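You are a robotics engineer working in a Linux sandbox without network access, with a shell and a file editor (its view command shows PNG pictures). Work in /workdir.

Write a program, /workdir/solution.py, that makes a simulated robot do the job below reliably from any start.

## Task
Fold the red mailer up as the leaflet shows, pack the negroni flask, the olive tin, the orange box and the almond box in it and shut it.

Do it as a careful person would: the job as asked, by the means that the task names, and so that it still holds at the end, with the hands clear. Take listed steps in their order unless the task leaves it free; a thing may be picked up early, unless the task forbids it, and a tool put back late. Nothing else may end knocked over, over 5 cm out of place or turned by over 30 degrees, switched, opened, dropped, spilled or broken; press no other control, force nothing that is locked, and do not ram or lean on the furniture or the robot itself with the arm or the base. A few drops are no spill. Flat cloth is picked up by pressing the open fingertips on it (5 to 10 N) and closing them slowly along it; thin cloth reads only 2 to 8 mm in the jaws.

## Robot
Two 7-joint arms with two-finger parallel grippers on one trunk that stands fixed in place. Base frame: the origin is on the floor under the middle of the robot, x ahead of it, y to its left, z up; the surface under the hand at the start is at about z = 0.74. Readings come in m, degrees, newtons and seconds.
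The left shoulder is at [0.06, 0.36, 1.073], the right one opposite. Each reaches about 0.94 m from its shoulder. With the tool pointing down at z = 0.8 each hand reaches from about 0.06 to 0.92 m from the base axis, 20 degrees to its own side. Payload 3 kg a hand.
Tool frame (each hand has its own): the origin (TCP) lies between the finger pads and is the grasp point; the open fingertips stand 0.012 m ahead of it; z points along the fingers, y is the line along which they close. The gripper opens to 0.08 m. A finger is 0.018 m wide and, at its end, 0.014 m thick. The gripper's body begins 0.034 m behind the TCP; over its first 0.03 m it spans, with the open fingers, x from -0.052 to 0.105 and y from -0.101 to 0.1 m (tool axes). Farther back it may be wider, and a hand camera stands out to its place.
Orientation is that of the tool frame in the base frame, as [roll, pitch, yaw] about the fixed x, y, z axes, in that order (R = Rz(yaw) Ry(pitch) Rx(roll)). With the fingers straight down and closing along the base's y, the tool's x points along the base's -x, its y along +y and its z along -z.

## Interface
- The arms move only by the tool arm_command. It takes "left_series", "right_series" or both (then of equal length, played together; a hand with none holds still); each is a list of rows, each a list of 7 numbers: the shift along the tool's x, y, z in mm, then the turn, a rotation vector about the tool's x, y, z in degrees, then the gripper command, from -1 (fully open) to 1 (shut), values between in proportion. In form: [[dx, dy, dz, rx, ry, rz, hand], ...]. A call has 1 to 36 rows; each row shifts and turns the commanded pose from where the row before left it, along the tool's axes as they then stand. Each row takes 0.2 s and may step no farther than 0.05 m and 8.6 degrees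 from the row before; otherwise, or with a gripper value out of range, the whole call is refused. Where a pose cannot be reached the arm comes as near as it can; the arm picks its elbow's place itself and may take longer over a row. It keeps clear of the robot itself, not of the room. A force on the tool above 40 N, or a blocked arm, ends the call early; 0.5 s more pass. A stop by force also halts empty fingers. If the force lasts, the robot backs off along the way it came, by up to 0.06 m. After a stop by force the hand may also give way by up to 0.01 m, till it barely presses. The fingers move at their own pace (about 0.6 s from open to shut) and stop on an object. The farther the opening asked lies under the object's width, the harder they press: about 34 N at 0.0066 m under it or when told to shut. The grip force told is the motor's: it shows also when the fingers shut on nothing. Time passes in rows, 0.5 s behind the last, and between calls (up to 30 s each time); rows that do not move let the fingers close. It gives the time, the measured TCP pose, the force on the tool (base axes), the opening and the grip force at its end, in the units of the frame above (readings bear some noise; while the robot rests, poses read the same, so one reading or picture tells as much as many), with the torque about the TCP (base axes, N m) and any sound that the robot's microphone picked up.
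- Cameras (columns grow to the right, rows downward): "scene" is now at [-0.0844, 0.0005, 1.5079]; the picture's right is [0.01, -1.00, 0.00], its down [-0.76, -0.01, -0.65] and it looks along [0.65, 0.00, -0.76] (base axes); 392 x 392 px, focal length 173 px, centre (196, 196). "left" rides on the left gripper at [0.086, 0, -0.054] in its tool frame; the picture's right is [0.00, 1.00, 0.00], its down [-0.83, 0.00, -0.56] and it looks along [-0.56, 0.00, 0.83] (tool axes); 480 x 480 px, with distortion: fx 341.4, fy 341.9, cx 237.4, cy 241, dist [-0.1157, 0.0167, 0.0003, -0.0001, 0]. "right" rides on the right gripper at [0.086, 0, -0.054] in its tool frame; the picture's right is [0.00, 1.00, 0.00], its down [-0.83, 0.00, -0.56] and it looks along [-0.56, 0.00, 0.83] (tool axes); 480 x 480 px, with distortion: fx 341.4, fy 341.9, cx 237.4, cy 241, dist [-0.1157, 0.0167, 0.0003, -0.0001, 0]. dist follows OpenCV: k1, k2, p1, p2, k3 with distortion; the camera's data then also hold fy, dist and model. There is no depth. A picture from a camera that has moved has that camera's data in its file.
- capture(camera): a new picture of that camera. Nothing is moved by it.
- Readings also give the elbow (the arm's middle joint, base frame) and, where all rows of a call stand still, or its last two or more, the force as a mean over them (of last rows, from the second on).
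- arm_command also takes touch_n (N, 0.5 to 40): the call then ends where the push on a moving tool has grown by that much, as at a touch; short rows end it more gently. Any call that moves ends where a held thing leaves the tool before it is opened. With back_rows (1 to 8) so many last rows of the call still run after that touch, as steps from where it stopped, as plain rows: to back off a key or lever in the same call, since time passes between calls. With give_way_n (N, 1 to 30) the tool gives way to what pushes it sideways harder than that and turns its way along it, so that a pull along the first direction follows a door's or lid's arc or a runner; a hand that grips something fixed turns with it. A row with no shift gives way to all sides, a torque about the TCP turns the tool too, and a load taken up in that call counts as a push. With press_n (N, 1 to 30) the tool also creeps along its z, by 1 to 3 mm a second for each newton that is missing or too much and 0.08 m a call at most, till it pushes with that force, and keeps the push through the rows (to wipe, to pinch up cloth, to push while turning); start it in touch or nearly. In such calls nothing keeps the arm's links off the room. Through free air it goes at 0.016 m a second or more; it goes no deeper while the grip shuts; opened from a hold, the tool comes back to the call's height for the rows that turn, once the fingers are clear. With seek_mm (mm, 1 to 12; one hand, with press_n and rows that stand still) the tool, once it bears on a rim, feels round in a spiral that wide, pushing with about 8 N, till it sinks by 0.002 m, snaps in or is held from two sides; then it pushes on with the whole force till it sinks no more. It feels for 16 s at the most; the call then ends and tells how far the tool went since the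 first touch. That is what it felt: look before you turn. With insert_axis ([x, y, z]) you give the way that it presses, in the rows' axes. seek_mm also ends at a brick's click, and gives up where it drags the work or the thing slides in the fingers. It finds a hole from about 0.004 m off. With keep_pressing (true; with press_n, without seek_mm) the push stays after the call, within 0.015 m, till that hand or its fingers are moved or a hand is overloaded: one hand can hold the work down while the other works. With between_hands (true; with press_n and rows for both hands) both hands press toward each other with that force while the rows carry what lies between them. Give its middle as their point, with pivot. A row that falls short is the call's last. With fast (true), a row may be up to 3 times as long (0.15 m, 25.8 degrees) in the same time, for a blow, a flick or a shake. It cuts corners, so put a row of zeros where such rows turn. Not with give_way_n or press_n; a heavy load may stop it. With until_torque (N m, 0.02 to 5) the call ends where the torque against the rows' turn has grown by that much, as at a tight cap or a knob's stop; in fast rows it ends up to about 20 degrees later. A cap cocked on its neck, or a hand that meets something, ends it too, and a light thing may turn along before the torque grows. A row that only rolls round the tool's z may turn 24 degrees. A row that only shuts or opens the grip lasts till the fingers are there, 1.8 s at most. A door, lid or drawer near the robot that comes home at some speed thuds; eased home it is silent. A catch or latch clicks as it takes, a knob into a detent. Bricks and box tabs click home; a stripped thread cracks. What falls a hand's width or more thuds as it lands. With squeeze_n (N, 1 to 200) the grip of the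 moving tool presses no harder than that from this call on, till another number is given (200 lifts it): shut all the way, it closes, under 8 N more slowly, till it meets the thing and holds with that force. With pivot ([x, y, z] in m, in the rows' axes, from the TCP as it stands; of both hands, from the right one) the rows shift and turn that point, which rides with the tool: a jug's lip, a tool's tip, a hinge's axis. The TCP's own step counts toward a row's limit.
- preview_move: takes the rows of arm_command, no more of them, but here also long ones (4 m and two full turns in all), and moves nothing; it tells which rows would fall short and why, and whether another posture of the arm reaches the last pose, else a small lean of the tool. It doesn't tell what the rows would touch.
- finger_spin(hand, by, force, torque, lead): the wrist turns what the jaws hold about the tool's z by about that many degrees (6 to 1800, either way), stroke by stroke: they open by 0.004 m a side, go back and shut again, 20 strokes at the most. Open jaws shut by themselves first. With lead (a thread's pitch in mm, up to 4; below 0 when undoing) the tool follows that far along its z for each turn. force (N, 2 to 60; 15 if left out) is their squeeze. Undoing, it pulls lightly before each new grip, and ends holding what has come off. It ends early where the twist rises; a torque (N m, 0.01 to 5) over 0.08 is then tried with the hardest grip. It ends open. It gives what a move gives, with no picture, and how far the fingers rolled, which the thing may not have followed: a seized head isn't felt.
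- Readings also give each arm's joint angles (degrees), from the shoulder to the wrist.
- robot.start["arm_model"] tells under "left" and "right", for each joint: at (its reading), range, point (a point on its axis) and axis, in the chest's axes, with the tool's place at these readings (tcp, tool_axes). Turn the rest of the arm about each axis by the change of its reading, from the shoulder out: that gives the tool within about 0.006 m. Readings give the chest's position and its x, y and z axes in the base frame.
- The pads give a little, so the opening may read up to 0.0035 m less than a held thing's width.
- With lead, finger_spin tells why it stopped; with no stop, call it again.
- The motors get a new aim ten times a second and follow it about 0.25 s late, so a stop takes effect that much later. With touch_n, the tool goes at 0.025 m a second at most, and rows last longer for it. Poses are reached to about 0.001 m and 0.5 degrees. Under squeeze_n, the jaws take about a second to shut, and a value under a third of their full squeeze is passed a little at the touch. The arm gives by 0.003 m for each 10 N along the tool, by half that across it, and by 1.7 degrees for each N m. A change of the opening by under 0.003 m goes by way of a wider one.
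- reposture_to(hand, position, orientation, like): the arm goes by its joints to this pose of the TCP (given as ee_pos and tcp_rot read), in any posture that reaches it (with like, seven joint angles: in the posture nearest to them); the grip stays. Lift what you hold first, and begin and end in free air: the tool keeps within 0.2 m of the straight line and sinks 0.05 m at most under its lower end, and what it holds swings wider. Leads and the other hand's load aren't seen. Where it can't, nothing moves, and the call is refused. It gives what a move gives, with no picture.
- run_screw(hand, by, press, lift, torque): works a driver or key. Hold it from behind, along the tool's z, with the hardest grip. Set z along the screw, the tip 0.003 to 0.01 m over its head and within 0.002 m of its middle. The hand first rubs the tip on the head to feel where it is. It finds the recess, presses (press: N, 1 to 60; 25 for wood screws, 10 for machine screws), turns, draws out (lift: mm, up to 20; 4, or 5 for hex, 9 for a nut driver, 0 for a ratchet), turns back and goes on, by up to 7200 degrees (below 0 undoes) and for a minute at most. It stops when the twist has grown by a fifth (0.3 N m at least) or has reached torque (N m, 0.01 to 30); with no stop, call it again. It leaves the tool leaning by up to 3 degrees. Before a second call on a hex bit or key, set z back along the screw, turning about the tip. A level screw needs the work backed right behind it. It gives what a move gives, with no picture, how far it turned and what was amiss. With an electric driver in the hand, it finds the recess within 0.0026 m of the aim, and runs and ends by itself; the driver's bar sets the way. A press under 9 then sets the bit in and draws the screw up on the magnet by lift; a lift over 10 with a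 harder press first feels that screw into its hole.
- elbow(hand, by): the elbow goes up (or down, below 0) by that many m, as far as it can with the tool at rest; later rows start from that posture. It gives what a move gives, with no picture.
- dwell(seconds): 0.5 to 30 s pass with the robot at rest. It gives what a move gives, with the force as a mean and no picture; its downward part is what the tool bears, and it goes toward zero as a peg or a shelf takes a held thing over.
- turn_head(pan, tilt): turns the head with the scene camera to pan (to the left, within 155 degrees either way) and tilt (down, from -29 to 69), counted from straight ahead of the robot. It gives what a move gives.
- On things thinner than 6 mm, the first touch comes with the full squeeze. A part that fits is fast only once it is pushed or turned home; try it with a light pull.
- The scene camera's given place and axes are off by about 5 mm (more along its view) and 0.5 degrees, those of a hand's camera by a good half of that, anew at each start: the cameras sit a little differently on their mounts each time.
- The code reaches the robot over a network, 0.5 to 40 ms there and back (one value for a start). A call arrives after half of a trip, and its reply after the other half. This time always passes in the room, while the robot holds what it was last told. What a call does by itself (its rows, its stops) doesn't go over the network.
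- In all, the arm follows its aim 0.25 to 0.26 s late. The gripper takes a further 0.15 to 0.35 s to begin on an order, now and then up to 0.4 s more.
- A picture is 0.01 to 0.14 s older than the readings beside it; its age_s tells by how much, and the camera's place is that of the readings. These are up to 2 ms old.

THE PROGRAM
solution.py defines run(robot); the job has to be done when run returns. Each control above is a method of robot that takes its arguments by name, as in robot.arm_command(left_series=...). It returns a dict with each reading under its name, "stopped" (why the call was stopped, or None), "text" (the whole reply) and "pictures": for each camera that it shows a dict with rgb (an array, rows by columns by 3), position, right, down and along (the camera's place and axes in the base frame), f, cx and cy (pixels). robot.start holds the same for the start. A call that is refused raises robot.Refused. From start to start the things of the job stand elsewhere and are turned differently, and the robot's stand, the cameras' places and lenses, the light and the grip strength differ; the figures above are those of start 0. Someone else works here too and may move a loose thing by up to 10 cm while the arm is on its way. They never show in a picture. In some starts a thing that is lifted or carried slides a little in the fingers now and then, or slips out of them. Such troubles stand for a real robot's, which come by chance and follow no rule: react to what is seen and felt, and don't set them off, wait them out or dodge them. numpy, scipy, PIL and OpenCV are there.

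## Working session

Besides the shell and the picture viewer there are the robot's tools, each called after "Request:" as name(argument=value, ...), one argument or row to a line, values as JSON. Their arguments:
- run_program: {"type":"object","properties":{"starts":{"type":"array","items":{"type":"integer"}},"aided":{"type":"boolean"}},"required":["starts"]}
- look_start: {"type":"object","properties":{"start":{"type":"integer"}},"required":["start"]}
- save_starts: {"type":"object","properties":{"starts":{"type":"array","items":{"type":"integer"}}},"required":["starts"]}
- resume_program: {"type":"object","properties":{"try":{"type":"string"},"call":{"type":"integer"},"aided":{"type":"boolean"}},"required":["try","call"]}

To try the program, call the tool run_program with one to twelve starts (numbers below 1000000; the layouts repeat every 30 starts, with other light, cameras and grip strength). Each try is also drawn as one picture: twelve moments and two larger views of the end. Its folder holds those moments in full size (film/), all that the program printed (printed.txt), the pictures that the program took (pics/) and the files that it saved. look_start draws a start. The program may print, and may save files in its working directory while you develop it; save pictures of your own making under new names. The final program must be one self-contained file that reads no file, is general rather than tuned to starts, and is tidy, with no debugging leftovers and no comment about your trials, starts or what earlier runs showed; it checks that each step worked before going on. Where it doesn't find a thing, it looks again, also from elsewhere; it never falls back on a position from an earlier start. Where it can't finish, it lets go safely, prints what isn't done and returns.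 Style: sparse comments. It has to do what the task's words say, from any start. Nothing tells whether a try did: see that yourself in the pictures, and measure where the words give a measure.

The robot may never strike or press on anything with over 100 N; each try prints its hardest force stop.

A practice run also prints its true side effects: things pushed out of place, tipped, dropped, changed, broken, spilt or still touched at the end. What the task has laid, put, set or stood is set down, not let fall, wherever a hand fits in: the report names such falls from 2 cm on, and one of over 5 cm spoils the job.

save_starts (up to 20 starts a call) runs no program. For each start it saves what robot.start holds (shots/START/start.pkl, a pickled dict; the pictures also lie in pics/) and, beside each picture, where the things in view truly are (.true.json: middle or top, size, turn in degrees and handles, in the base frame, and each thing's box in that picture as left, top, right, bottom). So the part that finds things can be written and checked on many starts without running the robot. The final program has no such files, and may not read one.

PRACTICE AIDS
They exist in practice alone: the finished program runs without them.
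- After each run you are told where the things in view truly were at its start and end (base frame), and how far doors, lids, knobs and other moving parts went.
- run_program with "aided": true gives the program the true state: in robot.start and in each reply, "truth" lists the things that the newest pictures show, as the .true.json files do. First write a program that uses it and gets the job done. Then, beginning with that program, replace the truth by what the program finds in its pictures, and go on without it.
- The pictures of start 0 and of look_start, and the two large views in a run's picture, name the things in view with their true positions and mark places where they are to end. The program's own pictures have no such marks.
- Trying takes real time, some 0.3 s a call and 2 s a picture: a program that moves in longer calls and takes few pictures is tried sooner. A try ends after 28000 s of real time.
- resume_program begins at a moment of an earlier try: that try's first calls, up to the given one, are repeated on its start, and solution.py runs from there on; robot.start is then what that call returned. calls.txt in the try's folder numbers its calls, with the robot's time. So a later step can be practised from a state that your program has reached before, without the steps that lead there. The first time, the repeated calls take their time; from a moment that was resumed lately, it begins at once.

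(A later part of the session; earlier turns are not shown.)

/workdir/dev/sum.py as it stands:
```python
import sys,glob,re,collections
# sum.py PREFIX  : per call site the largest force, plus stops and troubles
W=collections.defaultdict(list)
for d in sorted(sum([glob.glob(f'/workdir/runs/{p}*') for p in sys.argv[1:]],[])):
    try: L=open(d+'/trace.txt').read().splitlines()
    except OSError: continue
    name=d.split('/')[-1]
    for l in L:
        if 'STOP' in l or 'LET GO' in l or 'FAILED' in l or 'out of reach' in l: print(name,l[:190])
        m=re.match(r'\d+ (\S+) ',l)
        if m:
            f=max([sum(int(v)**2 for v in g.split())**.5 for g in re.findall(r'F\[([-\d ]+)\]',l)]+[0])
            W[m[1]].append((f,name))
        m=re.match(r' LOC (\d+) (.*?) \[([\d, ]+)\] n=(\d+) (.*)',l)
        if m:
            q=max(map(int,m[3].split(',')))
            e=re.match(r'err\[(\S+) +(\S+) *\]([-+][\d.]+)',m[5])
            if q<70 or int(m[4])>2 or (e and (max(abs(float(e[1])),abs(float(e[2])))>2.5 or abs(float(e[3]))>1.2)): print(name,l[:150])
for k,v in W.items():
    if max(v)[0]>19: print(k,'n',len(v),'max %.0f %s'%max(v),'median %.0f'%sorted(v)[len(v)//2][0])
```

```bash
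cd /workdir; python3 dev/sum.py 101 | grep -v "held thing left"; sed -n '/== STEP 10/,/LOC/p' runs/101_start169/trace.txt | cut -c1-170; grep -n "== " runs/101_start172/trace.txt | cut -c1-150
```

```text
101_start169 == LET GO Failed('the lid catches on its way down')
101_start172 86 fold_front:1104 L[67 -32 34]F[0 -3 5]w0 R[-12 16 8]F[0 4 20]w80 box[0 1 0]+0t0 fw=136 lfe=-3 rfe=-3 left hand out of reach, approached as far as the arm can: row 6 (row 6: the arm would m
101_start172 == LET GO Failed('the left hand fell short of its aim')
101_start172 90 rise:889<let_go:796 L[314 -24 219]F[0 0 1]w0 box[386 -116 0]-177t0 left hand out of reach, approached as far as the arm can: row 4 (row 4: joint 5, 6 at its end (1 is at the shoulder); sh
101_start172 130 fold_back:1200 R[-30 8 6]F[0 0 -1]w9 box[-1 -18 0]-1t0 STOP stopped in row 7 (right hand): the force on the tool passed its limit at 40 N (the reading
101_start172 == LET GO Failed('stopped in row 7 (right hand): the force on the tool passed its limit at 40 N (the readings are from after the stop); the commanded pose is now the measured one')
101_start172 == LET GO Failed("the orange box won't go in")
101_start172 == LET GO Failed("the orange box won't go in")
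101_start172 == LET GO Failed("the almond box won't go in")
101_start172 == FAILED the almond box won't go in
hold_flat:1081<fold_front:1101 n 8 max 22 101_start166 median 18
fold_front:1102 n 6 max 21 101_start166 median 19
fold_front:1103 n 6 max 21 101_start172 median 20
fold_front:1104 n 6 max 21 101_start168 median 20
fold_front:1105 n 5 max 21 101_start166 median 18
fold_front:1106 n 5 max 21 101_start166 median 18
hold_flat:1081<fold_back:1187 n 11 max 22 101_start167 median 19
fold_back:1192 n 7 max 20 101_start172 median 19
fold_back:1193 n 7 max 22 101_start167 median 19
fold_back:1194 n 7 max 21 101_start167 median 20
fold_back:1200 n 7 max 23 101_start169 median 21
seat_tabs:1325 n 26 max 23 101_start172 median 13
release:786 n 3 max 20 101_start172 median 5
== STEP 10 shut the lid call 345 real 909s robot 627s
346 shut:1467 L[57 61 230]F[1 0 0]w48 R[115 9 81]F[1 1 0]w0 box[-1 -1 0]-0t0 
347 shut:1469 L[59 61 217]F[1 0 0]w48 R[96 11 83]F[0 0 1]w0 box[-1 -1 0]-0t0 
348 shut:1470 R[96 12 70]F[1 1 -1]w0 box[-1 -1 0]-0t0 
349 shut:1471 R[95 11 70]F[2 -3 7]w0 box[-1 -1 0]-0t0 
350 shut:1471 R[95 11 70]F[1 -3 10]w0 box[-1 -1 0]-0t0 
351 shut:1471 L[58 60 172]F[1 -2 2]w49 R[95 12 70]F[1 -3 10]w0 box[-1 -1 0]-0t0 l=-4 tf=100 
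352 shut:1471 L[57 -10 120]F[-3 1 9]w52 box[-1 -9 0]+1t0 l=27 tf=117 
== LET GO Failed('the lid catches on its way down')
354 release:786 L[587 -61 124]F[-2 0 5]w80 box[576 -3 0]-90t0 l=18 tf=88 
355 let_go:796 L[567 -46 192]F[0 0 0]w80 R[606 -177 94]F[-1 0 0]w0 box[576 -3 0]-90t0 l=15 tf=66 
356 rise:889<let_go:796 L[566 -47 330]F[0 -1 0]w80 box[576 -3 0]-90t0 
357 rise:889<let_go:796 R[606 -177 331]F[1 0 0]w0 box[576 -3 0]-90t0 
358 take_stock:803 L[520 300 365]F[1 0 0]w80 box[576 -3 0]-90t0 
359 take_stock:803 R[520 -300 365]F[0 1 -1]w0 box[576 -3 0]-90t0 
360 look_over_table:824 L[596 329 230]F[0 0 0]w0 R[599 -330 230]F[0 0 0]w0 box[576 -3 0]-90t0 
363 look_over_table:824 L[520 300 364]F[0 0 -1]w0 R[519 -300 365]F[1 0 0]w0 box[576 -3 0]-90t0 
 LOC 365 lid [83, 90, 70, 76] n=2 err[0.3 -0.2]+0.2 f=93 b=94 l=12 t=65
1:== STEP 0 find the mailer and the things call 0 real 0s robot 0s
11:== STEP 1 clear room for folding call 9 real 20s robot 8s
64:== STEP 2 fold the front wall call 61 real 98s robot 84s
85:== LET GO Failed('the left hand fell short of its aim')
99:== STEP 3 fold the back wall call 99 real 182s robot 153s
131:== LET GO Failed('stopped in row 7 (right hand): the force on the tool passed its limit at 40 N (the readings are from after the stop); the comman
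182:== STEP 4 fold the right side call 181 real 396s robot 312s
234:== STEP 5 fold the left side call 234 real 578s robot 426s
284:== STEP 6 pack the four things call 285 real 725s robot 531s
412:== LET GO Failed("the orange box won't go in")
519:== LET GO Failed("the orange box won't go in")
660:== LET GO Failed("the almond box won't go in")
664:== FAILED the almond box won't go in
```

```bash
cd /workdir; sed -n '64,182p' runs/101_start172/trace.txt | cut -c1-330 | grep -v "slide:\|look_at_blank"; sed -n '70,90p' runs/101_start172/joints.txt
```

```text
== STEP 2 fold the front wall call 61 real 98s robot 84s
 FIT 70 q=0.92 err[0. 0.3]-0.1 
 FIT 70 q=0.98 err[-0.2 0. ]-0.4 [-2.5 1. 2.8 0.1 0.1 0.1 1.6 0.5 3.7 0.3 -0.1 -0.2]
 FIT 78 q=0.86 err[-0.1 -0.4]+0.0 
79 fold_front:1100 L[89 -143 60]F[0 0 1]w0 R[-9 39 63]F[0 0 0]w80 box[0 0 1]+0t0 
80 hold_flat:1078<fold_front:1101 R[-12 14 11]F[0 0 0]w80 box[0 0 1]+0t0 
81 hold_flat:1079<fold_front:1101 R[-13 16 9]F[-1 0 0]w80 box[0 0 1]+0t0 
82 hold_flat:1080<fold_front:1101 R[-13 16 8]F[-4 3 15]w80 box[0 0 0]+0t0 
83 hold_flat:1081<fold_front:1101 R[-13 16 8]F[-3 2 20]w80 box[0 0 0]+0t0 
84 fold_front:1102 L[85 -121 -20]F[0 -3 0]w0 R[-13 16 8]F[-3 2 20]w80 box[0 0 0]+0t0 
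85 fold_front:1103 L[67 -45 43]F[0 -4 0]w0 R[-12 16 8]F[-2 4 21]w80 box[0 1 0]+0t0 fw=118 
86 fold_front:1104 L[67 -32 34]F[0 -3 5]w0 R[-12 16 8]F[0 4 20]w80 box[0 1 0]+0t0 fw=136 lfe=-3 rfe=-3 left hand out of reach, approached as far as the arm can: row 6 (row 6: the arm would meet the other arm; short by 0.003 m and 0.0 degrees) 
== LET GO Failed('the left hand fell short of its aim')
88 release:786 L[317 -52 34]F[0 3 4]w0 R[397 -98 8]F[2 -3 20]w80 box[385 -83 0]-179t0 
89 let_go:796 L[316 -22 107]F[0 0 0]w0 R[399 -140 69]F[0 0 1]w80 box[386 -116 0]-177t0 fw=74 
90 rise:889<let_go:796 L[314 -24 219]F[0 0 1]w0 box[386 -116 0]-177t0 left hand out of reach, approached as far as the arm can: row 4 (row 4: joint 5, 6 at its end (1 is at the shoulder); short by 0.037 m and 1.0 degrees) 
91 rise:889<let_go:796 R[398 -141 332]F[-1 0 0]w80 box[387 -116 1]-177t0 
92 take_stock:803 L[520 300 365]F[0 0 0]w0 box[387 -116 1]-177t0 
93 take_stock:803 R[520 -300 365]F[0 0 0]w80 box[387 -116 1]-177t0 
94 look_over_table:824 L[451 330 231]F[0 0 1]w0 R[450 -330 231]F[-1 0 0]w0 box[387 -116 1]-177t0 
97 look_over_table:824 L[520 299 364]F[0 0 1]w0 R[519 -300 364]F[0 0 0]w0 box[387 -116 1]-177t0 
 LOC 99 front [69, 72, 91] n=2 err[-1.3 0.4]-0.5 f=77 lfe=-5 rfe=-7
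 FIND 99 negroni flask [544. 456. 179.] true [545. 456. 9.] 180.0 t0
 FIND 99 olive tin [414. 455. 1.] true [413. 455. 9.] 0.0 t0
 FIND 99 orange box [422. -453. 179.] true [421. -454. 9.] 0.0 t0
 FIND 99 almond box [542. -454. 1.] true [541. -455. 10.] 0.0 t0
== STEP 3 fold the back wall call 99 real 182s robot 153s
100 pinch_front:1119 L[-25 -77 80]F[0 1 0]w40 box[-1 0 1]-0t0 
101 pinch_front:1120 L[-25 -65 27]F[-1 1 1]w40 box[-1 0 1]-0t0 
102 pinch_front:1121 L[-25 -65 27]F[0 0 0]w3 box[-1 0 1]-0t0 
103 pinch_front:1122 L[-25 -59 28]F[0 0 0]w3 box[-1 0 1]+1t0 fw=90 
104 get_under_tuck:1156 R[-60 239 162]F[0 0 0]w0 box[0 0 1]+1t0 
105 carry:1142 L[-25 -59 29]F[0 -1 0]w3 box[0 0 1]+1t1 
106 carry:1144 L[-84 -319 29]F[-1 0 0]w3 box[-56 -262 1]-3t1 
107 carry:1150 L[-24 -59 28]F[0 0 -1]w3 box[-1 0 1]+0t0 
108 get_under_tuck:1164 L[-25 -87 135]F[0 0 0]w3 R[-41 306 55]F[0 0 0]w0 box[-1 -11 105]+0t9 fw=38 
109 get_under_tuck:1166 box[-1 -11 105]+0t9 
110 get_under_tuck:1168 L[-27 -93 136]F[1 -17 2]w6 R[-41 263 53]F[-1 17 -3]w0 box[-2 -24 102]+0t9 fw=52 
111 get_under_tuck:1170 L[-25 -66 29]F[2 -16 1]w7 R[-42 262 56]F[0 14 5]w0 box[-1 -16 2]+0t1 fw=104 l=19 tf=7 
112 unpinch:1132 L[-25 -61 29]F[0 0 0]w56 box[-1 -18 1]+0t0 fw=78 l=8 tf=1 
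113 unpinch:1134 L[-27 -70 90]F[0 0 -1]w55 box[-1 -18 1]+0t0 fw=74 
114 fold_back:1186 L[-148 -20 88]F[0 1 0]w30 box[-1 -18 1]+0t0 
115 hold_flat:1078<fold_back:1187 L[-150 -23 12]F[0 0 1]w30 box[-1 -18 1]+0t0 
116 hold_flat:1079<fold_back:1187 L[-152 -21 9]F[0 0 0]w30 box[-1 -18 1]+0t0 
117 hold_flat:1080<fold_back:1187 L[-151 -22 7]F[3 -1 8]w31 box[-1 -18 1]+0t0 
118 hold_flat:1081<fold_back:1187 L[-152 -22 7]F[6 -2 16]w31 box[-1 -18 1]+0t0 
119 fold_back:1192 L[-152 -22 7]F[4 -2 15]w31 R[-40 229 108]F[-1 -1 0]w0 box[-1 -18 1]+0t0 
120 fold_back:1193 L[-152 -22 7]F[4 -2 16]w31 R[-39 109 199]F[1 1 0]w0 box[-1 -18 1]+0t0 
121 fold_back:1194 L[-152 -22 7]F[5 -2 14]w31 R[-31 98 107]F[0 0 1]w0 box[-1 -18 1]+0t0 
122 fold_back:1195 L[-152 -22 7]F[3 -2 16]w31 R[-30 18 33]F[0 -1 0]w0 box[-1 -18 1]+0t0 
123 ease_off:1085<fold_back:1198 L[-153 -22 13]F[0 0 0]w30 box[-1 -18 1]+0t0 
124 ease_off:1086<fold_back:1198 L[-152 -22 22]F[1 0 0]w30 box[-1 -18 1]+0t0 
125 hold_flat:1078<fold_back:1199 L[-193 -23 12]F[-1 0 0]w30 box[-1 -18 1]+0t0 
126 hold_flat:1079<fold_back:1199 L[-196 -22 7]F[0 0 1]w30 box[-1 -18 1]+0t0 
127 hold_flat:1080<fold_back:1199 L[-196 -22 6]F[0 -2 6]w30 box[-1 -18 1]+0t0 
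128 hold_flat:1081<fold_back:1199 L[-196 -22 6]F[2 -1 11]w30 box[-1 -18 1]+0t0 
129 hold_flat:1081<fold_back:1199 L[-196 -22 6]F[2 -2 11]w30 box[-1 -18 1]+0t0 
130 fold_back:1200 R[-30 8 6]F[0 0 -1]w9 box[-1 -18 0]-1t0 STOP stopped in row 7 (right hand): the force on the tool passed its limit at 40 N (the reading
== LET GO Failed('stopped in row 7 (right hand): the force on the tool passed its limit at 40 N (the readings are from after the stop); the commanded pose is now the measured one')
132 release:786 L[621 170 6]F[0 -1 1]w62 box[426 167 1]-180t0 
133 let_go:796 L[648 178 82]F[0 0 0]w62 R[455 117 81]F[0 0 0]w0 box[426 167 1]-180t0 
134 rise:889<let_go:796 L[648 177 329]F[0 0 -1]w62 box[426 167 1]-180t0 
135 rise:889<let_go:796 R[456 116 329]F[0 0 0]w0 box[426 167 1]-180t0 
136 take_stock:803 L[520 300 365]F[0 1 0]w62 box[426 167 1]-180t0 
137 take_stock:803 R[521 -301 365]F[0 0 0]w0 box[426 167 1]-180t0 
138 look_over_table:824 L[451 330 230]F[1 0 0]w0 R[450 -330 229]F[0 0 -1]w0 box[426 167 1]-180t0 
141 look_over_table:824 L[519 300 364]F[0 0 0]w0 R[520 -299 366]F[1 0 0]w0 box[426 167 1]-180t0 
 LOC 143 back [75, 75, 40, 69] n=2 err[-0.9 1.7]-0.0 f=79 b=5 lbe=-3 rbe=-3
 FIND 143 negroni flask [545. 456. 179.] true [545. 456. 9.] 180.0 t0
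 FIND 143 olive tin [414. 454. 179.] true [413. 455. 9.] 0.0 t0
 FIND 143 orange box [422. -452. 1.] true [421. -454. 9.] 0.0 t0
 FIND 143 almond box [542. -453. 1.] true [541. -455. 10.] 0.0 t0
144 pinch_front:1119 L[-26 -75 81]F[-1 0 0]w40 box[-1 2 1]-0t0 
145 pinch_front:1120 L[-25 -63 27]F[1 0 0]w40 box[-1 2 1]-0t0 
146 pinch_front:1121 L[-25 -63 28]F[0 0 0]w3 box[-2 1 1]-0t0 fw=78 
147 pinch_front:1122 L[-26 -60 28]F[0 0 8]w3 box[-3 0 1]-0t0 fw=90 
148 get_under_tuck:1156 L[-26 -60 28]F[0 -1 7]w3 R[-59 240 160]F[1 0 0]w0 box[-3 0 1]-0t0 
149 carry:1142 L[-26 -61 28]F[0 1 2]w3 box[-3 -1 1]-0t0 
150 carry:1144 L[-25 -42 28]F[-1 1 0]w3 box[-2 18 1]-0t0 
151 carry:1150 L[-25 -59 28]F[-1 -1 6]w3 box[-2 0 1]-0t0 
152 get_under_tuck:1164 L[-26 -84 134]F[-1 0 0]w3 R[-40 306 55]F[-1 0 1]w0 box[-3 -8 103]-0t10 fw=38 
153 get_under_tuck:1166 box[-3 -8 103]-0t10 
154 get_under_tuck:1168 R[-42 254 56]F[1 0 1]w0 box[-3 -8 104]-0t9 
155 get_under_tuck:1170 L[-26 -59 28]F[0 -1 6]w3 box[-3 0 5]-0t4 bw=4 fw=94 l=14 
156 unpinch:1132 L[-26 -59 28]F[0 1 0]w55 box[-3 -1 6]-0t5 fw=74 
157 unpinch:1134 L[-25 -70 87]F[0 0 0]w55 box[-3 -2 6]-0t6 
158 fold_back:1186 L[-151 -20 90]F[0 1 0]w30 box[-2 -4 6]-0t6 
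159 hold_flat:1078<fold_back:1187 L[-152 -22 12]F[-1 1 1]w30 box[-3 -6 4]-0t4 
160 hold_flat:1079<fold_back:1187 L[-151 -22 9]F[0 0 1]w30 box[-2 -7 2]-0t2 
161 hold_flat:1080<fold_back:1187 L[-152 -21 8]F[4 -3 15]w30 box[-3 -6 1]-0t0 l=17 
162 hold_flat:1081<fold_back:1187 L[-152 -21 8]F[6 -4 18]w30 box[-3 -6 1]-0t0 
163 hold_flat:1081<fold_back:1187 L[-152 -21 7]F[5 -5 20]w30 box[-3 -6 1]-0t0 
164 fold_back:1192 L[-152 -21 8]F[5 -5 19]w30 R[-37 231 109]F[0 1 -2]w0 box[-3 -6 3]-0t1 l=26 
165 fold_back:1193 L[-152 -21 8]F[5 -2 20]w30 R[-37 109 197]F[1 1 0]w0 box[-3 -6 3]-0t1 lwt=3 
166 fold_back:1194 L[-152 -21 7]F[5 -3 20]w30 R[-30 98 110]F[-1 1 0]w0 box[-3 -6 1]-0t0 bw=58 
167 fold_back:1195 L[-153 -21 7]F[0 -2 18]w30 R[-31 18 36]F[4 9 9]w0 box[-4 -8 0]+0t0 bw=139 lbe=-5 llw=-13 l=5 rbe=-4 
168 ease_off:1085<fold_back:1198 L[-153 -20 12]F[0 0 1]w30 R[-31 16 36]F[1 2 7]w0 box[-4 -11 1]-1t0 lbe=-8 llw=1 l=10 rbe=-8 
169 ease_off:1086<fold_back:1198 L[-153 -21 22]F[0 0 0]w30 R[-31 15 36]F[0 2 6]w0 box[-4 -11 1]-1t0 
170 hold_flat:1078<fold_back:1199 L[-195 -22 13]F[0 0 0]w30 R[-31 15 35]F[1 2 6]w0 box[-4 -11 1]-1t0 
171 hold_flat:1079<fold_back:1199 L[-196 -22 6]F[-1 0 0]w30 R[-31 15 35]F[0 2 6]w0 box[-4 -11 1]-1t0 lwt=-0 
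172 hold_flat:1080<fold_back:1199 L[-195 -22 6]F[1 -1 8]w30 R[-31 15 35]F[-1 0 6]w0 box[-4 -11 1]-1t0 
173 hold_flat:1081<fold_back:1199 L[-195 -22 6]F[1 1 8]w30 R[-31 15 35]F[1 1 5]w0 box[-4 -11 1]-1t0 
174 hold_flat:1081<fold_back:1199 L[-195 -22 6]F[2 1 14]w30 R[-31 15 35]F[1 1 5]w0 box[-4 -11 1]-1t0 
175 fold_back:1200 L[-195 -22 6]F[2 1 12]w30 R[-31 10 27]F[3 5 20]w0 box[-4 -11 0]-1t0 bw=151 lbe=-35 rbe=-35 
176 fold_back:1201 L[-195 -22 6]F[4 -1 14]w30 R[-27 100 105]F[0 0 -1]w0 box[-4 -11 1]-1t0 bw=88 lbe=-14 
177 ease_off:1085<fold_back:1202 L[-195 -23 10]F[0 0 0]w30 box[-4 -11 1]-1t0 
178 ease_off:1086<fold_back:1202 L[-196 -22 30]F[-2 0 0]w30 box[-4 -11 1]-1t0 
179 fold_back:1203 L[-111 -92 151]F[0 -1 0]w40 R[-44 199 290]F[0 -1 0]w0 box[-4 -11 1]-1t0 
 LOC 181 back [34, 44, 84, 35] n=2 err[-0.4 1.6]+0.1 f=76 b=94 lbe=-16 rbe=-19
== STEP 4 fold the right side call 181 real 396s robot 312s
93 146s [-11  -1  17 111   3  93   6] [  1  -2   5 111   2  92   6]
94 150s [-22   0   0 144  59  84  32] [-12   1 -12 144  59  85  32]
97 153s [ -9  -1  15 111   2  93   6] [  2  -2   5 111   2  92   6]
100 164s [  18   22   27  139   -4   12 -129] [  1  -2   5 111   2  92   6]
101 166s [  25   31   20  135   -9    7 -126] [  2  -2   5 111   2  92   6]
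102 167s [  25   31   20  135   -9    7 -126] [  2  -2   5 111   2  92   6]
103 168s [  38   30   11  127  -14   24 -116] [  2  -2   5 111   2  92   6]
104 171s [  37   30   11  127  -14   24 -116] [  5  -9  -4 156  -1  33 -91]
105 172s [  37   30   11  127  -14   24 -116] [  5  -9  -4 156  -1  33 -91]
106 176s [   8   18   10  151  -15   12 -148] [  5  -9  -4 156  -1  33 -91]
107 177s [   8   18   10  151  -15   12 -148] [  5  -9  -4 156  -1  33 -91]
108 179s [ -87   30   87  156   31   26 -208] [  16   22   -5  142   90   56 -160]
109 180s [ -86   30   87  156   31   26 -208] [  16   22   -5  142   90   55 -160]
110 181s [ -88   29   88  156   30   26 -208] [  19   23   -2  140   95   52 -159]
111 184s [   6   18   11  151  -17   13 -146] [  19   23   -2  140   96   52 -159]
112 186s [   6   18   12  151  -17   12 -146] [  19   23   -1  140   96   52 -159]
113 187s [  -2    6   21  153   -6   21 -156] [  19   23   -1  140   96   52 -159]
114 189s [   2   39   18   99   -2   75 -160] [  19   23   -1  140   96   52 -159]
115 190s [   2   47   17   96   -4   69 -161] [  19   23   -1  140   96   52 -159]
116 191s [   2   48   17   96   -4   69 -161] [  19   23   -1  140   96   52 -159]
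117 193s [   2   48   17   96   -4   69 -161] [  19   23   -1  140   96   52 -159]
```

```bash
cd /workdir; sed -n '275,375p' runs/101_start172/trace.txt | cut -c1-170
```

```text
276 close_side:1302 R[201 111 128]F[0 -1 1]w0 box[0 1 1]+0t0 
277 seat_tabs:1325 L[-95 -4 22]F[0 0 0]w10 box[0 1 1]+0t0 
278 seat_tabs:1325 L[-95 -4 20]F[-3 -1 15]w10 box[0 2 0]+0t0 heard: click, click 
279 close_side:1304 L[-95 -5 21]F[0 0 -1]w10 box[-1 0 1]+0t0 
280 close_side:1305 L[-95 -5 23]F[0 0 0]w40 box[-1 0 0]+0t0 liw=99 
281 close_side:1306 L[-94 -6 84]F[0 0 0]w40 box[-1 0 0]+0t0 
282 look_at_box:1355 R[219 -21 161]F[0 -1 -1]w0 box[-1 0 0]+0t0 
283 look_at_box:1356 L[-134 -98 214]F[0 0 0]w0 R[135 -100 215]F[-1 0 0]w0 box[-1 0 0]+0t0 
 LOC 285 None [79] n=2 err[-0.8 -1.4]+0.2 f=86 b=90
== STEP 6 pack the four things call 285 real 725s robot 531s
286 pack:1396 L[-260 -41 172]F[0 0 0]w0 box[-1 -1 0]+0t0 
287 pack:1396 R[259 -40 170]F[0 0 0]w0 box[-1 -1 0]+0t0 
288 rise:889<pick:923 L[540 252 172]F[0 1 1]w0 box[579 -7 0]-90t0 
289 pick:927 L[544 458 116]F[0 0 0]w72 box[579 -7 0]-90t0 
 FIND 290 negroni flask [544. 456. 180.] true [545. 456. 9.] 180.0 t0
291 pick:937 L[543 455 36]F[0 1 0]w72 box[579 -7 0]-90t0 
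292 pick:938 L[543 456 8]F[0 0 0]w72 box[579 -7 0]-90t0 
293 pick:939 L[543 456 8]F[-1 0 0]w43 box[579 -7 0]-90t0 neg[-2 0 -1]t0 
294 pick:940 L[543 456 8]F[0 0 0]w43 box[579 -7 0]-90t0 neg[-2 0 -1]t0 
295 bring:947<pick:941 L[543 457 36]F[0 2 -1]w43 box[579 -7 0]-90t0 neg[-1 0 -1]t0 
296 bring:947<lay_in:1366 L[-251 -2 39]F[0 -1 0]w43 box[-1 -1 0]+0t0 neg[-2 0 -1]t0 
297 bring:947<lay_in:1367 L[-31 7 79]F[1 0 0]w43 box[14 0 0]-4t0 neg[-2 0 -1]t0 
298 lay_in:1369 L[-35 3 19]F[-1 0 -1]w43 box[7 0 0]-4t0 neg[-2 0 -1]t0 
299 lay_in:1375 L[-34 3 19]F[0 1 0]w48 box[5 0 0]-4t0 neg[-1 -1 7]t0 
300 lay_in:1376 L[-32 0 92]F[1 -1 -1]w48 box[5 0 0]-4t0 
301 rise:889<pack_one:1384 L[-32 0 92]F[-1 0 0]w48 box[5 0 0]-4t0 
302 pack_one:1385 L[-33 -26 149]F[0 0 0]w50 box[5 0 0]-4t0 
 PACKED 303 negroni flask [1988 28 88 0]
304 pack_one:1387 L[-250 -38 129]F[0 0 0]w50 box[5 0 0]-4t0 
305 rise:889<pick:923 R[539 -267 170]F[0 0 0]w0 box[580 -13 0]-94t0 
306 pick:927 R[421 -452 116]F[1 1 0]w72 box[580 -13 0]-94t0 
 FIND 307 orange box [421. -453. 0.] true [421. -454. 9.] 0.0 t0
308 pick:937 R[421 -454 35]F[0 0 0]w72 box[580 -13 0]-94t0 
309 pick:938 R[421 -453 10]F[0 0 0]w72 box[580 -13 0]-94t0 
310 pick:939 R[421 -454 10]F[0 0 0]w45 box[580 -13 0]-94t0 ora[0 0 1]t0 
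311 pick:940 R[421 -454 10]F[0 0 0]w45 box[580 -13 0]-94t0 ora[0 0 1]t0 
312 bring:947<pick:941 R[421 -454 36]F[0 0 0]w45 box[580 -13 0]-94t0 ora[0 0 1]t0 
313 bring:947<lay_in:1366 R[251 -1 35]F[1 0 -1]w45 box[5 0 0]-4t0 ora[0 -1 1]t0 
314 bring:947<lay_in:1367 R[33 7 83]F[0 1 0]w45 box[-47 1 0]+3t0 ora[0 0 1]t0 
315 lay_in:1369 R[32 6 73]F[1 0 0]w45 box[-47 1 0]+3t0 ora[0 0 1]t0 
316 bring:947<lay_in:1372 R[251 -1 38]F[0 0 0]w45 box[-47 1 0]+3t0 ora[0 0 1]t0 
317 set_down:956<lay_in:1373 R[251 -1 10]F[0 0 1]w45 box[-47 1 0]+3t0 ora[0 0 1]t0 
318 set_down:957<lay_in:1373 R[250 -1 10]F[0 0 0]w70 box[-47 1 0]+3t0 
319 rise:889<pack_one:1384 R[249 1 91]F[0 0 0]w70 box[-47 1 0]+3t0 
320 pack_one:1385 R[35 -27 151]F[0 1 0]w50 box[-47 1 0]+3t0 
 PACKED 321 orange box [4240 68 80 0]
322 pack_one:1387 R[248 -39 131]F[-1 1 0]w50 box[-47 1 0]+3t0 
323 look_over_table:824 L[520 301 366]F[0 0 1]w0 R[518 -301 364]F[0 0 0]w0 box[582 39 0]-87t0 
 FIND 325 orange box [578. -258. 1.] true [579. -258. 9.] 0.0 t0
326 rise:889<pick:923 R[518 -300 364]F[-1 0 0]w0 box[582 39 0]-87t0 
327 pick:927 R[579 -258 116]F[1 0 0]w71 box[582 39 0]-87t0 
 FIND 328 orange box [578. -257. 0.] true [579. -258. 9.] 0.0 t0
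329 pick:937 R[577 -256 34]F[0 0 0]w71 box[582 39 0]-87t0 
330 pick:938 R[579 -257 19]F[-1 0 2]w71 box[582 39 0]-87t0 
331 pick:943 R[580 -256 19]F[0 0 0]w76 box[582 39 0]-87t0 
332 rise:889<pick:923 R[581 -256 101]F[0 0 -1]w76 box[582 39 0]-87t0 
333 pick:927 R[579 -257 115]F[0 -1 0]w72 box[582 39 0]-87t0 
 FIND 334 orange box [592. -207. 1.] true [592. -207. 9.] 1.0 t0
335 rise:889<pick:923 R[579 -257 115]F[1 -1 1]w72 box[582 39 0]-87t0 
336 drag:895 R[589 -314 116]F[-1 0 1]w0 box[582 39 0]-87t0 
337 drag:896 R[592 -213 38]F[1 -1 1]w0 box[582 39 0]-87t0 ora[-22 0 20]t0 
338 drag:897 R[592 -213 26]F[0 1 0]w0 box[582 39 0]-87t0 ora[-11 -1 14]t0 
339 drag:898 R[592 -213 26]F[0 0 3]w0 box[582 39 0]-87t0 ora[-11 -1 14]t0 
340 drag:898 R[592 -213 25]F[-2 0 7]w0 box[582 39 0]-87t0 ora[-11 -1 13]t0 
341 drag:899 R[593 -279 24]F[0 1 0]w0 box[582 39 0]-87t0 
342 drag:900 R[592 -279 115]F[0 0 0]w0 box[582 39 0]-87t0 
343 rise:889<pick:923 R[592 -278 115]F[0 1 0]w0 box[582 39 0]-87t0 
344 pick:927 R[592 -275 114]F[0 0 0]w72 box[582 39 0]-87t0 
 FIND 345 orange box [591. -211. 1.] true [591. -211. 9.] 1.0 t0
346 rise:889<pick:923 R[592 -275 114]F[0 0 1]w72 box[582 39 0]-87t0 
347 drag:895 R[591 -316 115]F[0 0 1]w0 box[582 39 0]-87t0 
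348 drag:896 R[592 -217 38]F[0 0 0]w0 box[582 39 0]-87t0 ora[-22 -1 21]t0 
349 drag:897 R[591 -218 26]F[0 1 0]w0 box[582 39 0]-87t0 ora[-11 1 14]t0 
350 drag:898 R[591 -218 26]F[0 0 3]w0 box[582 39 0]-87t0 ora[-11 1 14]t0 
351 drag:898 R[591 -218 26]F[2 2 6]w0 box[582 39 0]-87t0 ora[-11 1 14]t0 
352 drag:899 R[590 -279 26]F[1 -1 7]w0 box[582 39 0]-87t0 ora[-2 0 21]t11 
353 drag:900 R[589 -279 114]F[0 1 1]w0 box[582 39 0]-87t0 
354 rise:889<pick:923 R[589 -279 114]F[0 0 1]w0 box[582 39 0]-87t0 
355 pick:927 R[592 -273 115]F[-1 1 -1]w71 box[582 39 0]-87t0 
 FIND 356 orange box [590. -262. 2.] true [590. -262. 9.] 2.0 t0
357 pick:937 R[590 -262 34]F[0 0 0]w71 box[582 39 0]-87t0 
358 pick:938 R[590 -261 11]F[0 0 0]w71 box[582 39 0]-87t0 
359 pick:939 R[590 -261 11]F[1 0 0]w44 box[582 39 0]-87t0 ora[1 0 2]t0 
360 pick:940 R[590 -261 11]F[1 -1 0]w44 box[582 39 0]-87t0 ora[1 0 2]t0 
361 bring:947<pick:941 R[589 -262 36]F[0 0 -1]w44 box[582 39 0]-87t0 ora[1 -1 2]t0 
362 bring:947<lay_in:1366 R[249 1 37]F[0 1 0]w44 box[-47 1 0]+3t0 ora[0 0 2]t0 
363 bring:947<lay_in:1367 R[33 4 82]F[-1 0 0]w44 box[-47 1 0]+3t0 ora[0 0 2]t0 
364 lay_in:1369 R[33 4 74]F[1 1 0]w44 box[-47 1 0]+3t0 ora[0 0 2]t0 
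365 bring:947<lay_in:1372 R[251 -1 35]F[0 -1 0]w44 box[-47 1 0]+3t0 ora[0 0 1]t1 
366 set_down:956<lay_in:1373 R[251 1 11]F[0 1 0]w44 box[-47 1 0]+3t0 ora[0 0 2]t0 
367 set_down:957<lay_in:1373 R[251 1 11]F[0 1 0]w70 box[-47 1 0]+3t0 
368 rise:889<pack_one:1384 R[249 1 88]F[0 0 -1]w70 box[-47 1 0]+3t0 
369 pack_one:1385 R[35 -26 153]F[0 0 0]w50 box[-47 1 0]+3t0 
 PACKED 370 orange box [4128 60 92 0]
371 pack_one:1387 R[247 -40 131]F[0 0 0]w50 box[-47 1 0]+3t0 
372 look_over_table:824 L[520 300 364]F[0 0 0]w0 R[524 -300 367]F[-1 0 -1]w0 box[582 39 0]-87t0 
 FIND 374 orange box [580. -258. 1.] true [580. -258. 9.] 0.0 t0
375 rise:889<pick:923 R[525 -301 366]F[0 1 -1]w0 box[582 39 0]-87t0 
376 pick:927 R[577 -261 112]F[0 1 0]w72 box[582 39 0]-87t0 
 FIND 377 orange box [580. -257. 1.] true [580. -258. 9.] 0.0 t0
378 pick:937 R[580 -256 38]F[0 -1 0]w72 box[582 39 0]-87t0 
```

```bash
cd /workdir; awk '$1>=74 && $1<=91' runs/101_start172/joints.txt; for d in runs/10[01]_* runs/09[89]_*; do n=$(grep -m1 -E " fold_front:110[34] L\[[0-9]+ -[12]. " $d/trace.txt | cut -d' ' -f1); echo $d $(grep -E "^$n " $d/trace.txt | cut -d' ' -f3-9) $(grep "^$n " $d/joints.txt) $(grep -B8 -m1 "fold_front" $d/trace.txt | grep -o "box\[[-0-9 ]*\]" | tail -2 | head -1); done; grep -h "get_under_tuck:116[4-8] " runs/10[01]_*/trace.txt | grep -v 1166 | cut -c1-130; grep -h "fold_back:1195 " runs/10[01]_*/trace.txt | cut -c1-130
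```

```text
74 110s [ 21  31  20 135   4  14 -58] [-23  23  31 158  -8   8 -74]
75 111s [ 21  26  22 137   8  18 -60] [-35  16  44 160  -1  14 -78]
76 113s [ 20  -3  19 138   2  44 -52] [ -36  -31   52  156   33   50 -101]
79 116s [  20   13   40  154   89    1 -120] [ -29   22   60  152   82   10 -144]
80 118s [  20   13   40  154   89    1 -120] [ -21   40   54  141   97    0 -166]
81 118s [  20   13   40  154   89    1 -120] [ -21   40   54  141   98    0 -167]
82 120s [  20   13   40  154   89    1 -120] [ -20   40   53  140   99    0 -168]
83 121s [  20   13   40  154   89    1 -120] [ -20   40   53  140   99    0 -168]
84 123s [  43   30   15  138  126    3 -160] [ -20   40   53  140   99    0 -168]
85 127s [  12   36   51  133  103  -15 -141] [ -20   40   53  140   98    0 -168]
86 129s [  13   39   52  133   93  -17 -132] [ -20   40   53  141   98    0 -168]
88 131s [  13   39   52  133   93  -17 -132] [ -20   40   53  141   98    0 -168]
89 133s [  -7   39   72  133  115  -26 -157] [ -34   19   62  154   76   14 -141]
90 135s [ -13   22   73  122  164  -33 -202] [ -34   19   62  154   76   14 -141]
91 137s [ -13   22   73  122  163  -33 -202] [ -28  -44   41  150   63   76 -108]
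runs/100_start155 L[69 -24 23]F[3 -10 18]w0 R[-13 16 109 157s [ 6 34 48 144 59 -10 -106] [ 49 29 -10 134 101 30 -145] box[422 -26 1]
runs/100_start157 L[70 -24 23]F[4 -9 16]w0 R[-14 15 122 195s [ -4 32 43 149 24 -7 -82] [ 42 35 -3 122 89 27 -135] box[473 23 1]
runs/100_start159 L[70 -22 25]F[1 -8 18]w0 R[-13 16 102 158s [ 7 34 47 141 71 -10 -116] [ -16 46 52 138 52 -6 -122] box[431 -20 1]
runs/100_start161 L[69 -22 25]F[3 -9 16]w0 R[-15 16 102 155s [ 74 26 -10 135 98 14 -120] [ 58 26 -22 143 105 36 -152] box[387 -76 1]
runs/101_start166 L[71 -22 23]F[2 -9 12]w0 R[-13 17 90 139s [ 20 35 42 141 54 -12 -92] [ 41 24 -6 144 104 30 -155] box[389 -83 1]
runs/101_start167 L[69 -23 23]F[3 -9 16]w0 R[-13 15 85 141s [ -3 34 37 142 15 -1 -76] [ 18 40 18 116 64 19 -123] box[526 25 1]
runs/101_start168 L[70 -23 24]F[3 -11 18]w0 R[-14 17 102 160s [ 24 32 26 146 -13 -12 -32] [ 40 23 -6 144 104 30 -156] box[387 -84 1]
runs/101_start169 L[70 -24 24]F[3 -9 17]w0 R[-13 15 81 132s [ 5 33 46 144 59 -7 -109] [ 20 31 19 131 96 16 -147] box[435 -18 1]
runs/101_start171 L[69 -24 24]F[5 -8 18]w0 R[-14 16 89 138s [ -4 32 42 148 23 -7 -80] [ 34 36 5 121 83 24 -133] box[479 28 1]
runs/101_start172 9 q=0.58 err[2. -1.4]-0.7 9 q=0.98 err[-0.1 -0. ]-0.2 [-1.6 0.5 9 negroni flask [415. 328. 128.] true 9 olive tin [641. 282. 174.] true 9 orange box [397. -211. 54.] true 9 almond box [386. -330. 179.] true 12 almond box [386. -329. 179.] true 22 almond box [540. -454. 179.] true 25 negroni flask [416. 329. 127.] true 35 negroni flask [543. 456. 180.] true 38 olive tin [639. 283. 174.] true 48 olive tin [413. 455. 1.] true 51 orange box [395. -211. 55.] true 61 orange box [420. -452. 179.] true 70 q=0.92 err[0. 0.3]-0.1 70 q=0.98 err[-0.2 0. ]-0.4 [-2.5 1. 78 q=0.86 err[-0.1 -0.4]+0.0 99 front [69, 72, 91]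 n=2 err[-1.3 99 negroni flask [544. 456. 179.] true 99 olive tin [414. 455. 1.] true 99 orange box [422. -453. 179.] true 99 almond box [542. -454. 1.] true 143 back [75, 75, 40, 69] n=2 143 negroni flask [545. 456. 179.] true 143 olive tin [414. 454. 179.] true 143 orange box [422. -452. 1.] true 143 almond box [542. -453. 1.] true 181 back [34, 44, 84, 35] n=2 192 None [84] n=2 err[1.5 -1.9]+0.3 b=90 206 right ears [71, 77, 76, 84] 234 None [86] n=2 err[2.1 -0.8]+0.0 f=85 242 None [85] n=2 err[-0.1 -0. ]+0.3 256 left ears [67, 70, 72, 76] 285 None [79] n=2 err[-0.8 -1.4]+0.2 f=86 290 negroni flask [544. 456. 180.] true 303 negroni flask [1988 28 88 0] 307 orange box [421. -453. 0.] true 321 orange box [4240 68 80 0] 325 orange box [578. -258. 1.] true 328 orange box [578. -257. 0.] true 334 orange box [592. -207. 1.] true 345 orange box [591. -211. 1.] true 356 orange box [590. -262. 2.] true 370 orange box [4128 60 92 0] 374 orange box [580. -258. 1.] true 377 orange box [580. -257. 1.] true 391 orange box [4064 64 104 0] 395 orange box [581. -259. 1.] true 398 orange box [583. -259. 0.] true 412 orange box [4112 68 84 0] 416 orange box [579. -257. 1.] true 428 None [81] n=2 err[2.2 -1.6]+0.9 f=92 428 olive tin [413. 454. 2.] true 428 orange box [578. -256. 1.] true 428 almond box [542. -453. 1.] true 431 orange box [579. -256. 0.] true 441 orange box [431. -454. 179.] true 446 orange box [431. -454. 179.] true 460 orange box [2168 36 48 0] 464 orange box [590. -208. 2.] true 467 orange box [590. -208. 3.] true 481 orange box [2212 36 44 0] 485 orange box [590. -208. 1.] true 488 orange box [591. -208. 2.] true 502 orange box [2188 36 52 0] 506 orange box [592. -207. 2.] true 509 orange box [592. -207. 3.] true 523 orange box [2252 48 56 0] 527 orange box [593. -208.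 2.] true 539 None [71] n=2 err[1.8 -1.4]+0.3 f=92 539 olive tin [414. 455. 1.] true 539 orange box [593. -206. 2.] true 539 almond box [542. -453. 180.] true 542 orange box [593. -208. 2.] true 552 orange box [431. -454. 1.] true 557 orange box [432. -455. 1.] true 570 orange box [1776 44 2848 0] 574 olive tin [414. 455. 1.] true 587 olive tin [940 3004 3104 0] 591 almond box [541. -454. 179.] true 605 almond box [3776 1192 2880 0] 609 almond box [607. -180. 5.] true 612 almond box [607. -181. 6.] true 626 almond box [3832 1116 2908 0] 630 almond box [606. -180. 5.] true 633 almond box [607. -179. 6.] true 647 almond box [3860 1176 2872 0] 651 almond box [604. -180. 4.] true 654 almond box [605. -180. 5.] true 668 almond box [3788 1120 2872 0] 672 almond box [605. -179. 5.] true box[385 -82 1]
runs/098_start145 L[69 -23 24]F[2 -9 16]w0 R[-13 15 105 167s [ 11 32 42 141 68 -6 -114] [ 43 29 -5 133 101 27 -146] box[430 -25 1]
runs/098_start146 L[69 -23 24]F[4 -9 18]w0 R[-14 16 99 167s [ 1 31 34 139 37 5 -100] [ 1 47 36 119 39 6 -102] box[532 35 1]
runs/098_start150 L[70 -23 25]F[4 -7 18]w0 R[-14 16 90 138s [ 5 28 37 143 61 2 -116] [ 6 42 36 123 68 4 -126] box[481 33 1]
runs/098_start151 L[70 -23 21]F[3 -12 14]w0 R[-14 17 100 155s [ 19 38 46 134 83 -13 -121] [ 6 27 28 142 102 16 -160] box[387 -78 1]
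runs/098_start152 L[70 -23 25]F[3 -9 17]w0 R[-14 16 98 156s [ 18 35 44 141 58 -13 -95] [ 21 25 13 142 100 23 -157] box[390 -78 1]
runs/098_start153 L[71 -23 24]F[2 -8 18]w0 R[-13 15 126 190s [ 7 33 44 147 40 -11 -86] [ 57 30 -19 134 101 34 -145] box[427 -27 1]
runs/099_start145 L[70 -22 23]F[4 -7 17]w0 R[-13 16 104 166s [ 8 35 47 142 63 -12 -107] [ 38 28 0 134 96 27 -147] box[425 -27 1]
runs/099_start151 L[68 -20 21]F[2 -5 7]w0 R[-13 16 114 177s [ 13 40 51 136 80 -17 -120] [ -4 32 40 140 102 9 -163] box[387 -67 1]
126 get_under_tuck:1164 L[-25 -86 135]F[0 0 -1]w3 R[-39 305 54]F[0 1 0]w0 box[0 -8 109]+0t5 fw=42 
128 get_under_tuck:1168 R[-39 254 54]F[0 1 0]w0 box[0 -8 108]+0t5 
139 get_under_tuck:1164 L[-25 -86 136]F[0 1 0]w3 R[-42 305 56]F[0 0 0]w0 box[0 -9 110]+0t5 fw=43 
141 get_under_tuck:1168 R[-40 255 55]F[1 1 0]w0 box[0 -9 110]+0t5 
119 get_under_tuck:1164 L[-24 -87 134]F[0 0 -1]w3 R[-40 304 55]F[0 0 1]w0 box[3 -11 109]-0t5 fw=43 
121 get_under_tuck:1168 R[-40 254 57]F[-1 0 0]w0 box[3 -10 110]-0t5 
119 get_under_tuck:1164 L[-26 -88 135]F[0 1 0]w3 R[-42 303 58]F[0 1 0]w0 box[-2 -14 113]+0t5 fw=43 
121 get_under_tuck:1168 R[-40 254 56]F[0 2 0]w0 box[-2 -14 113]+0t5 
107 get_under_tuck:1164 L[-26 -84 136]F[0 0 -1]w2 R[-39 305 56]F[1 0 0]w0 box[0 -8 111]-0t5 fw=43 
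109 get_under_tuck:1168 R[-39 255 55]F[1 1 0]w0 box[0 -8 111]-0t5 
102 get_under_tuck:1164 L[-27 -87 137]F[0 0 0]w3 R[-41 304 56]F[0 0 -1]w0 box[-2 -12 112]-1t5 fw=43 
104 get_under_tuck:1168 R[-39 253 55]F[0 1 1]w0 box[-2 -12 112]-1t5 
119 get_under_tuck:1164 L[-25 -86 136]F[1 0 0]w2 R[-40 307 56]F[1 0 1]w0 box[-2 -10 110]-0t5 fw=42 
121 get_under_tuck:1168 R[-39 255 56]F[0 0 0]w0 box[-2 -11 109]-0t6 
98 get_under_tuck:1164 L[-25 -86 136]F[0 -1 0]w3 R[-40 305 56]F[0 0 0]w0 box[-1 -10 110]-0t5 fw=43 
100 get_under_tuck:1168 R[-42 255 54]F[-1 1 0]w0 box[-1 -10 110]-0t5 
106 get_under_tuck:1164 L[-24 -86 136]F[0 0 -1]w3 R[-38 308 54]F[0 0 -1]w0 box[2 -11 111]-1t5 fw=42 
108 get_under_tuck:1168 R[-41 254 57]F[0 0 0]w0 box[2 -11 111]-1t5 
108 get_under_tuck:1164 L[-25 -87 135]F[0 0 0]w3 R[-41 306 55]F[0 0 0]w0 box[-1 -11 105]+0t9 fw=38 
110 get_under_tuck:1168 L[-27 -93 136]F[1 -17 2]w6 R[-41 263 53]F[-1 17 -3]w0 box[-2 -24 102]+0t9 fw=52 
152 get_under_tuck:1164 L[-26 -84 134]F[-1 0 0]w3 R[-40 306 55]F[-1 0 1]w0 box[-3 -8 103]-0t10 fw=38 
154 get_under_tuck:1168 R[-42 254 56]F[1 0 1]w0 box[-3 -8 104]-0t9 
141 fold_back:1195 L[-154 -20 7]F[1 -2 16]w30 R[-30 18 36]F[2 5 6]w0 box[-1 -9 0]-1t0 bw=138 lbe=-3 l=1 
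153 fold_back:1195 L[-153 -23 7]F[0 -2 16]w30 R[-30 18 37]F[1 7 7]w0 box[-2 -9 0]-1t0 bw=138 lbe=-4 llw=-10 l=-2 
133 fold_back:1195 L[-152 -22 7]F[2 -2 18]w30 R[-31 19 35]F[0 7 5]w0 box[1 -11 0]-0t0 bw=138 l=1 
134 fold_back:1195 L[-153 -21 7]F[1 -2 18]w29 R[-30 20 33]F[3 8 10]w0 box[-1 -10 0]-1t0 bw=140 lbe=-4 l=1 rbe=-4 
121 fold_back:1195 L[-151 -23 7]F[2 -3 16]w30 R[-30 18 36]F[0 6 6]w0 box[0 -10 0]-0t0 bw=138 lbe=-4 llw=-4 l=-1 
117 fold_back:1195 L[-152 -22 7]F[4 -1 18]w30 R[-31 20 35]F[1 6 8]w0 box[-2 -10 0]-0t0 bw=138 lbe=-4 llw=-9 l=-2 
134 fold_back:1195 L[-153 -22 7]F[1 -3 17]w30 R[-31 20 35]F[2 8 7]w0 box[-3 -9 0]-1t0 bw=139 lbe=-5 llw=-3 l=-1 rbe=-4 
112 fold_back:1195 L[-152 -21 7]F[0 -2 18]w30 R[-30 19 36]F[3 7 8]w0 box[-2 -9 0]-1t0 bw=139 lbe=-5 llw=-10 l=-2 
121 fold_back:1195 L[-155 -22 7]F[2 -2 18]w30 R[-31 18 36]F[1 8 9]w0 box[-2 -9 0]-1t0 bw=139 lbe=-4 l=1 
122 fold_back:1195 L[-152 -22 7]F[3 -2 16]w31 R[-30 18 33]F[0 -1 0]w0 box[-1 -18 1]+0t0 
167 fold_back:1195 L[-153 -21 7]F[0 -2 18]w30 R[-31 18 36]F[4 9 9]w0 box[-4 -8 0]+0t0 bw=139 lbe=-5 llw=-13 l=5 rbe=-4 
```

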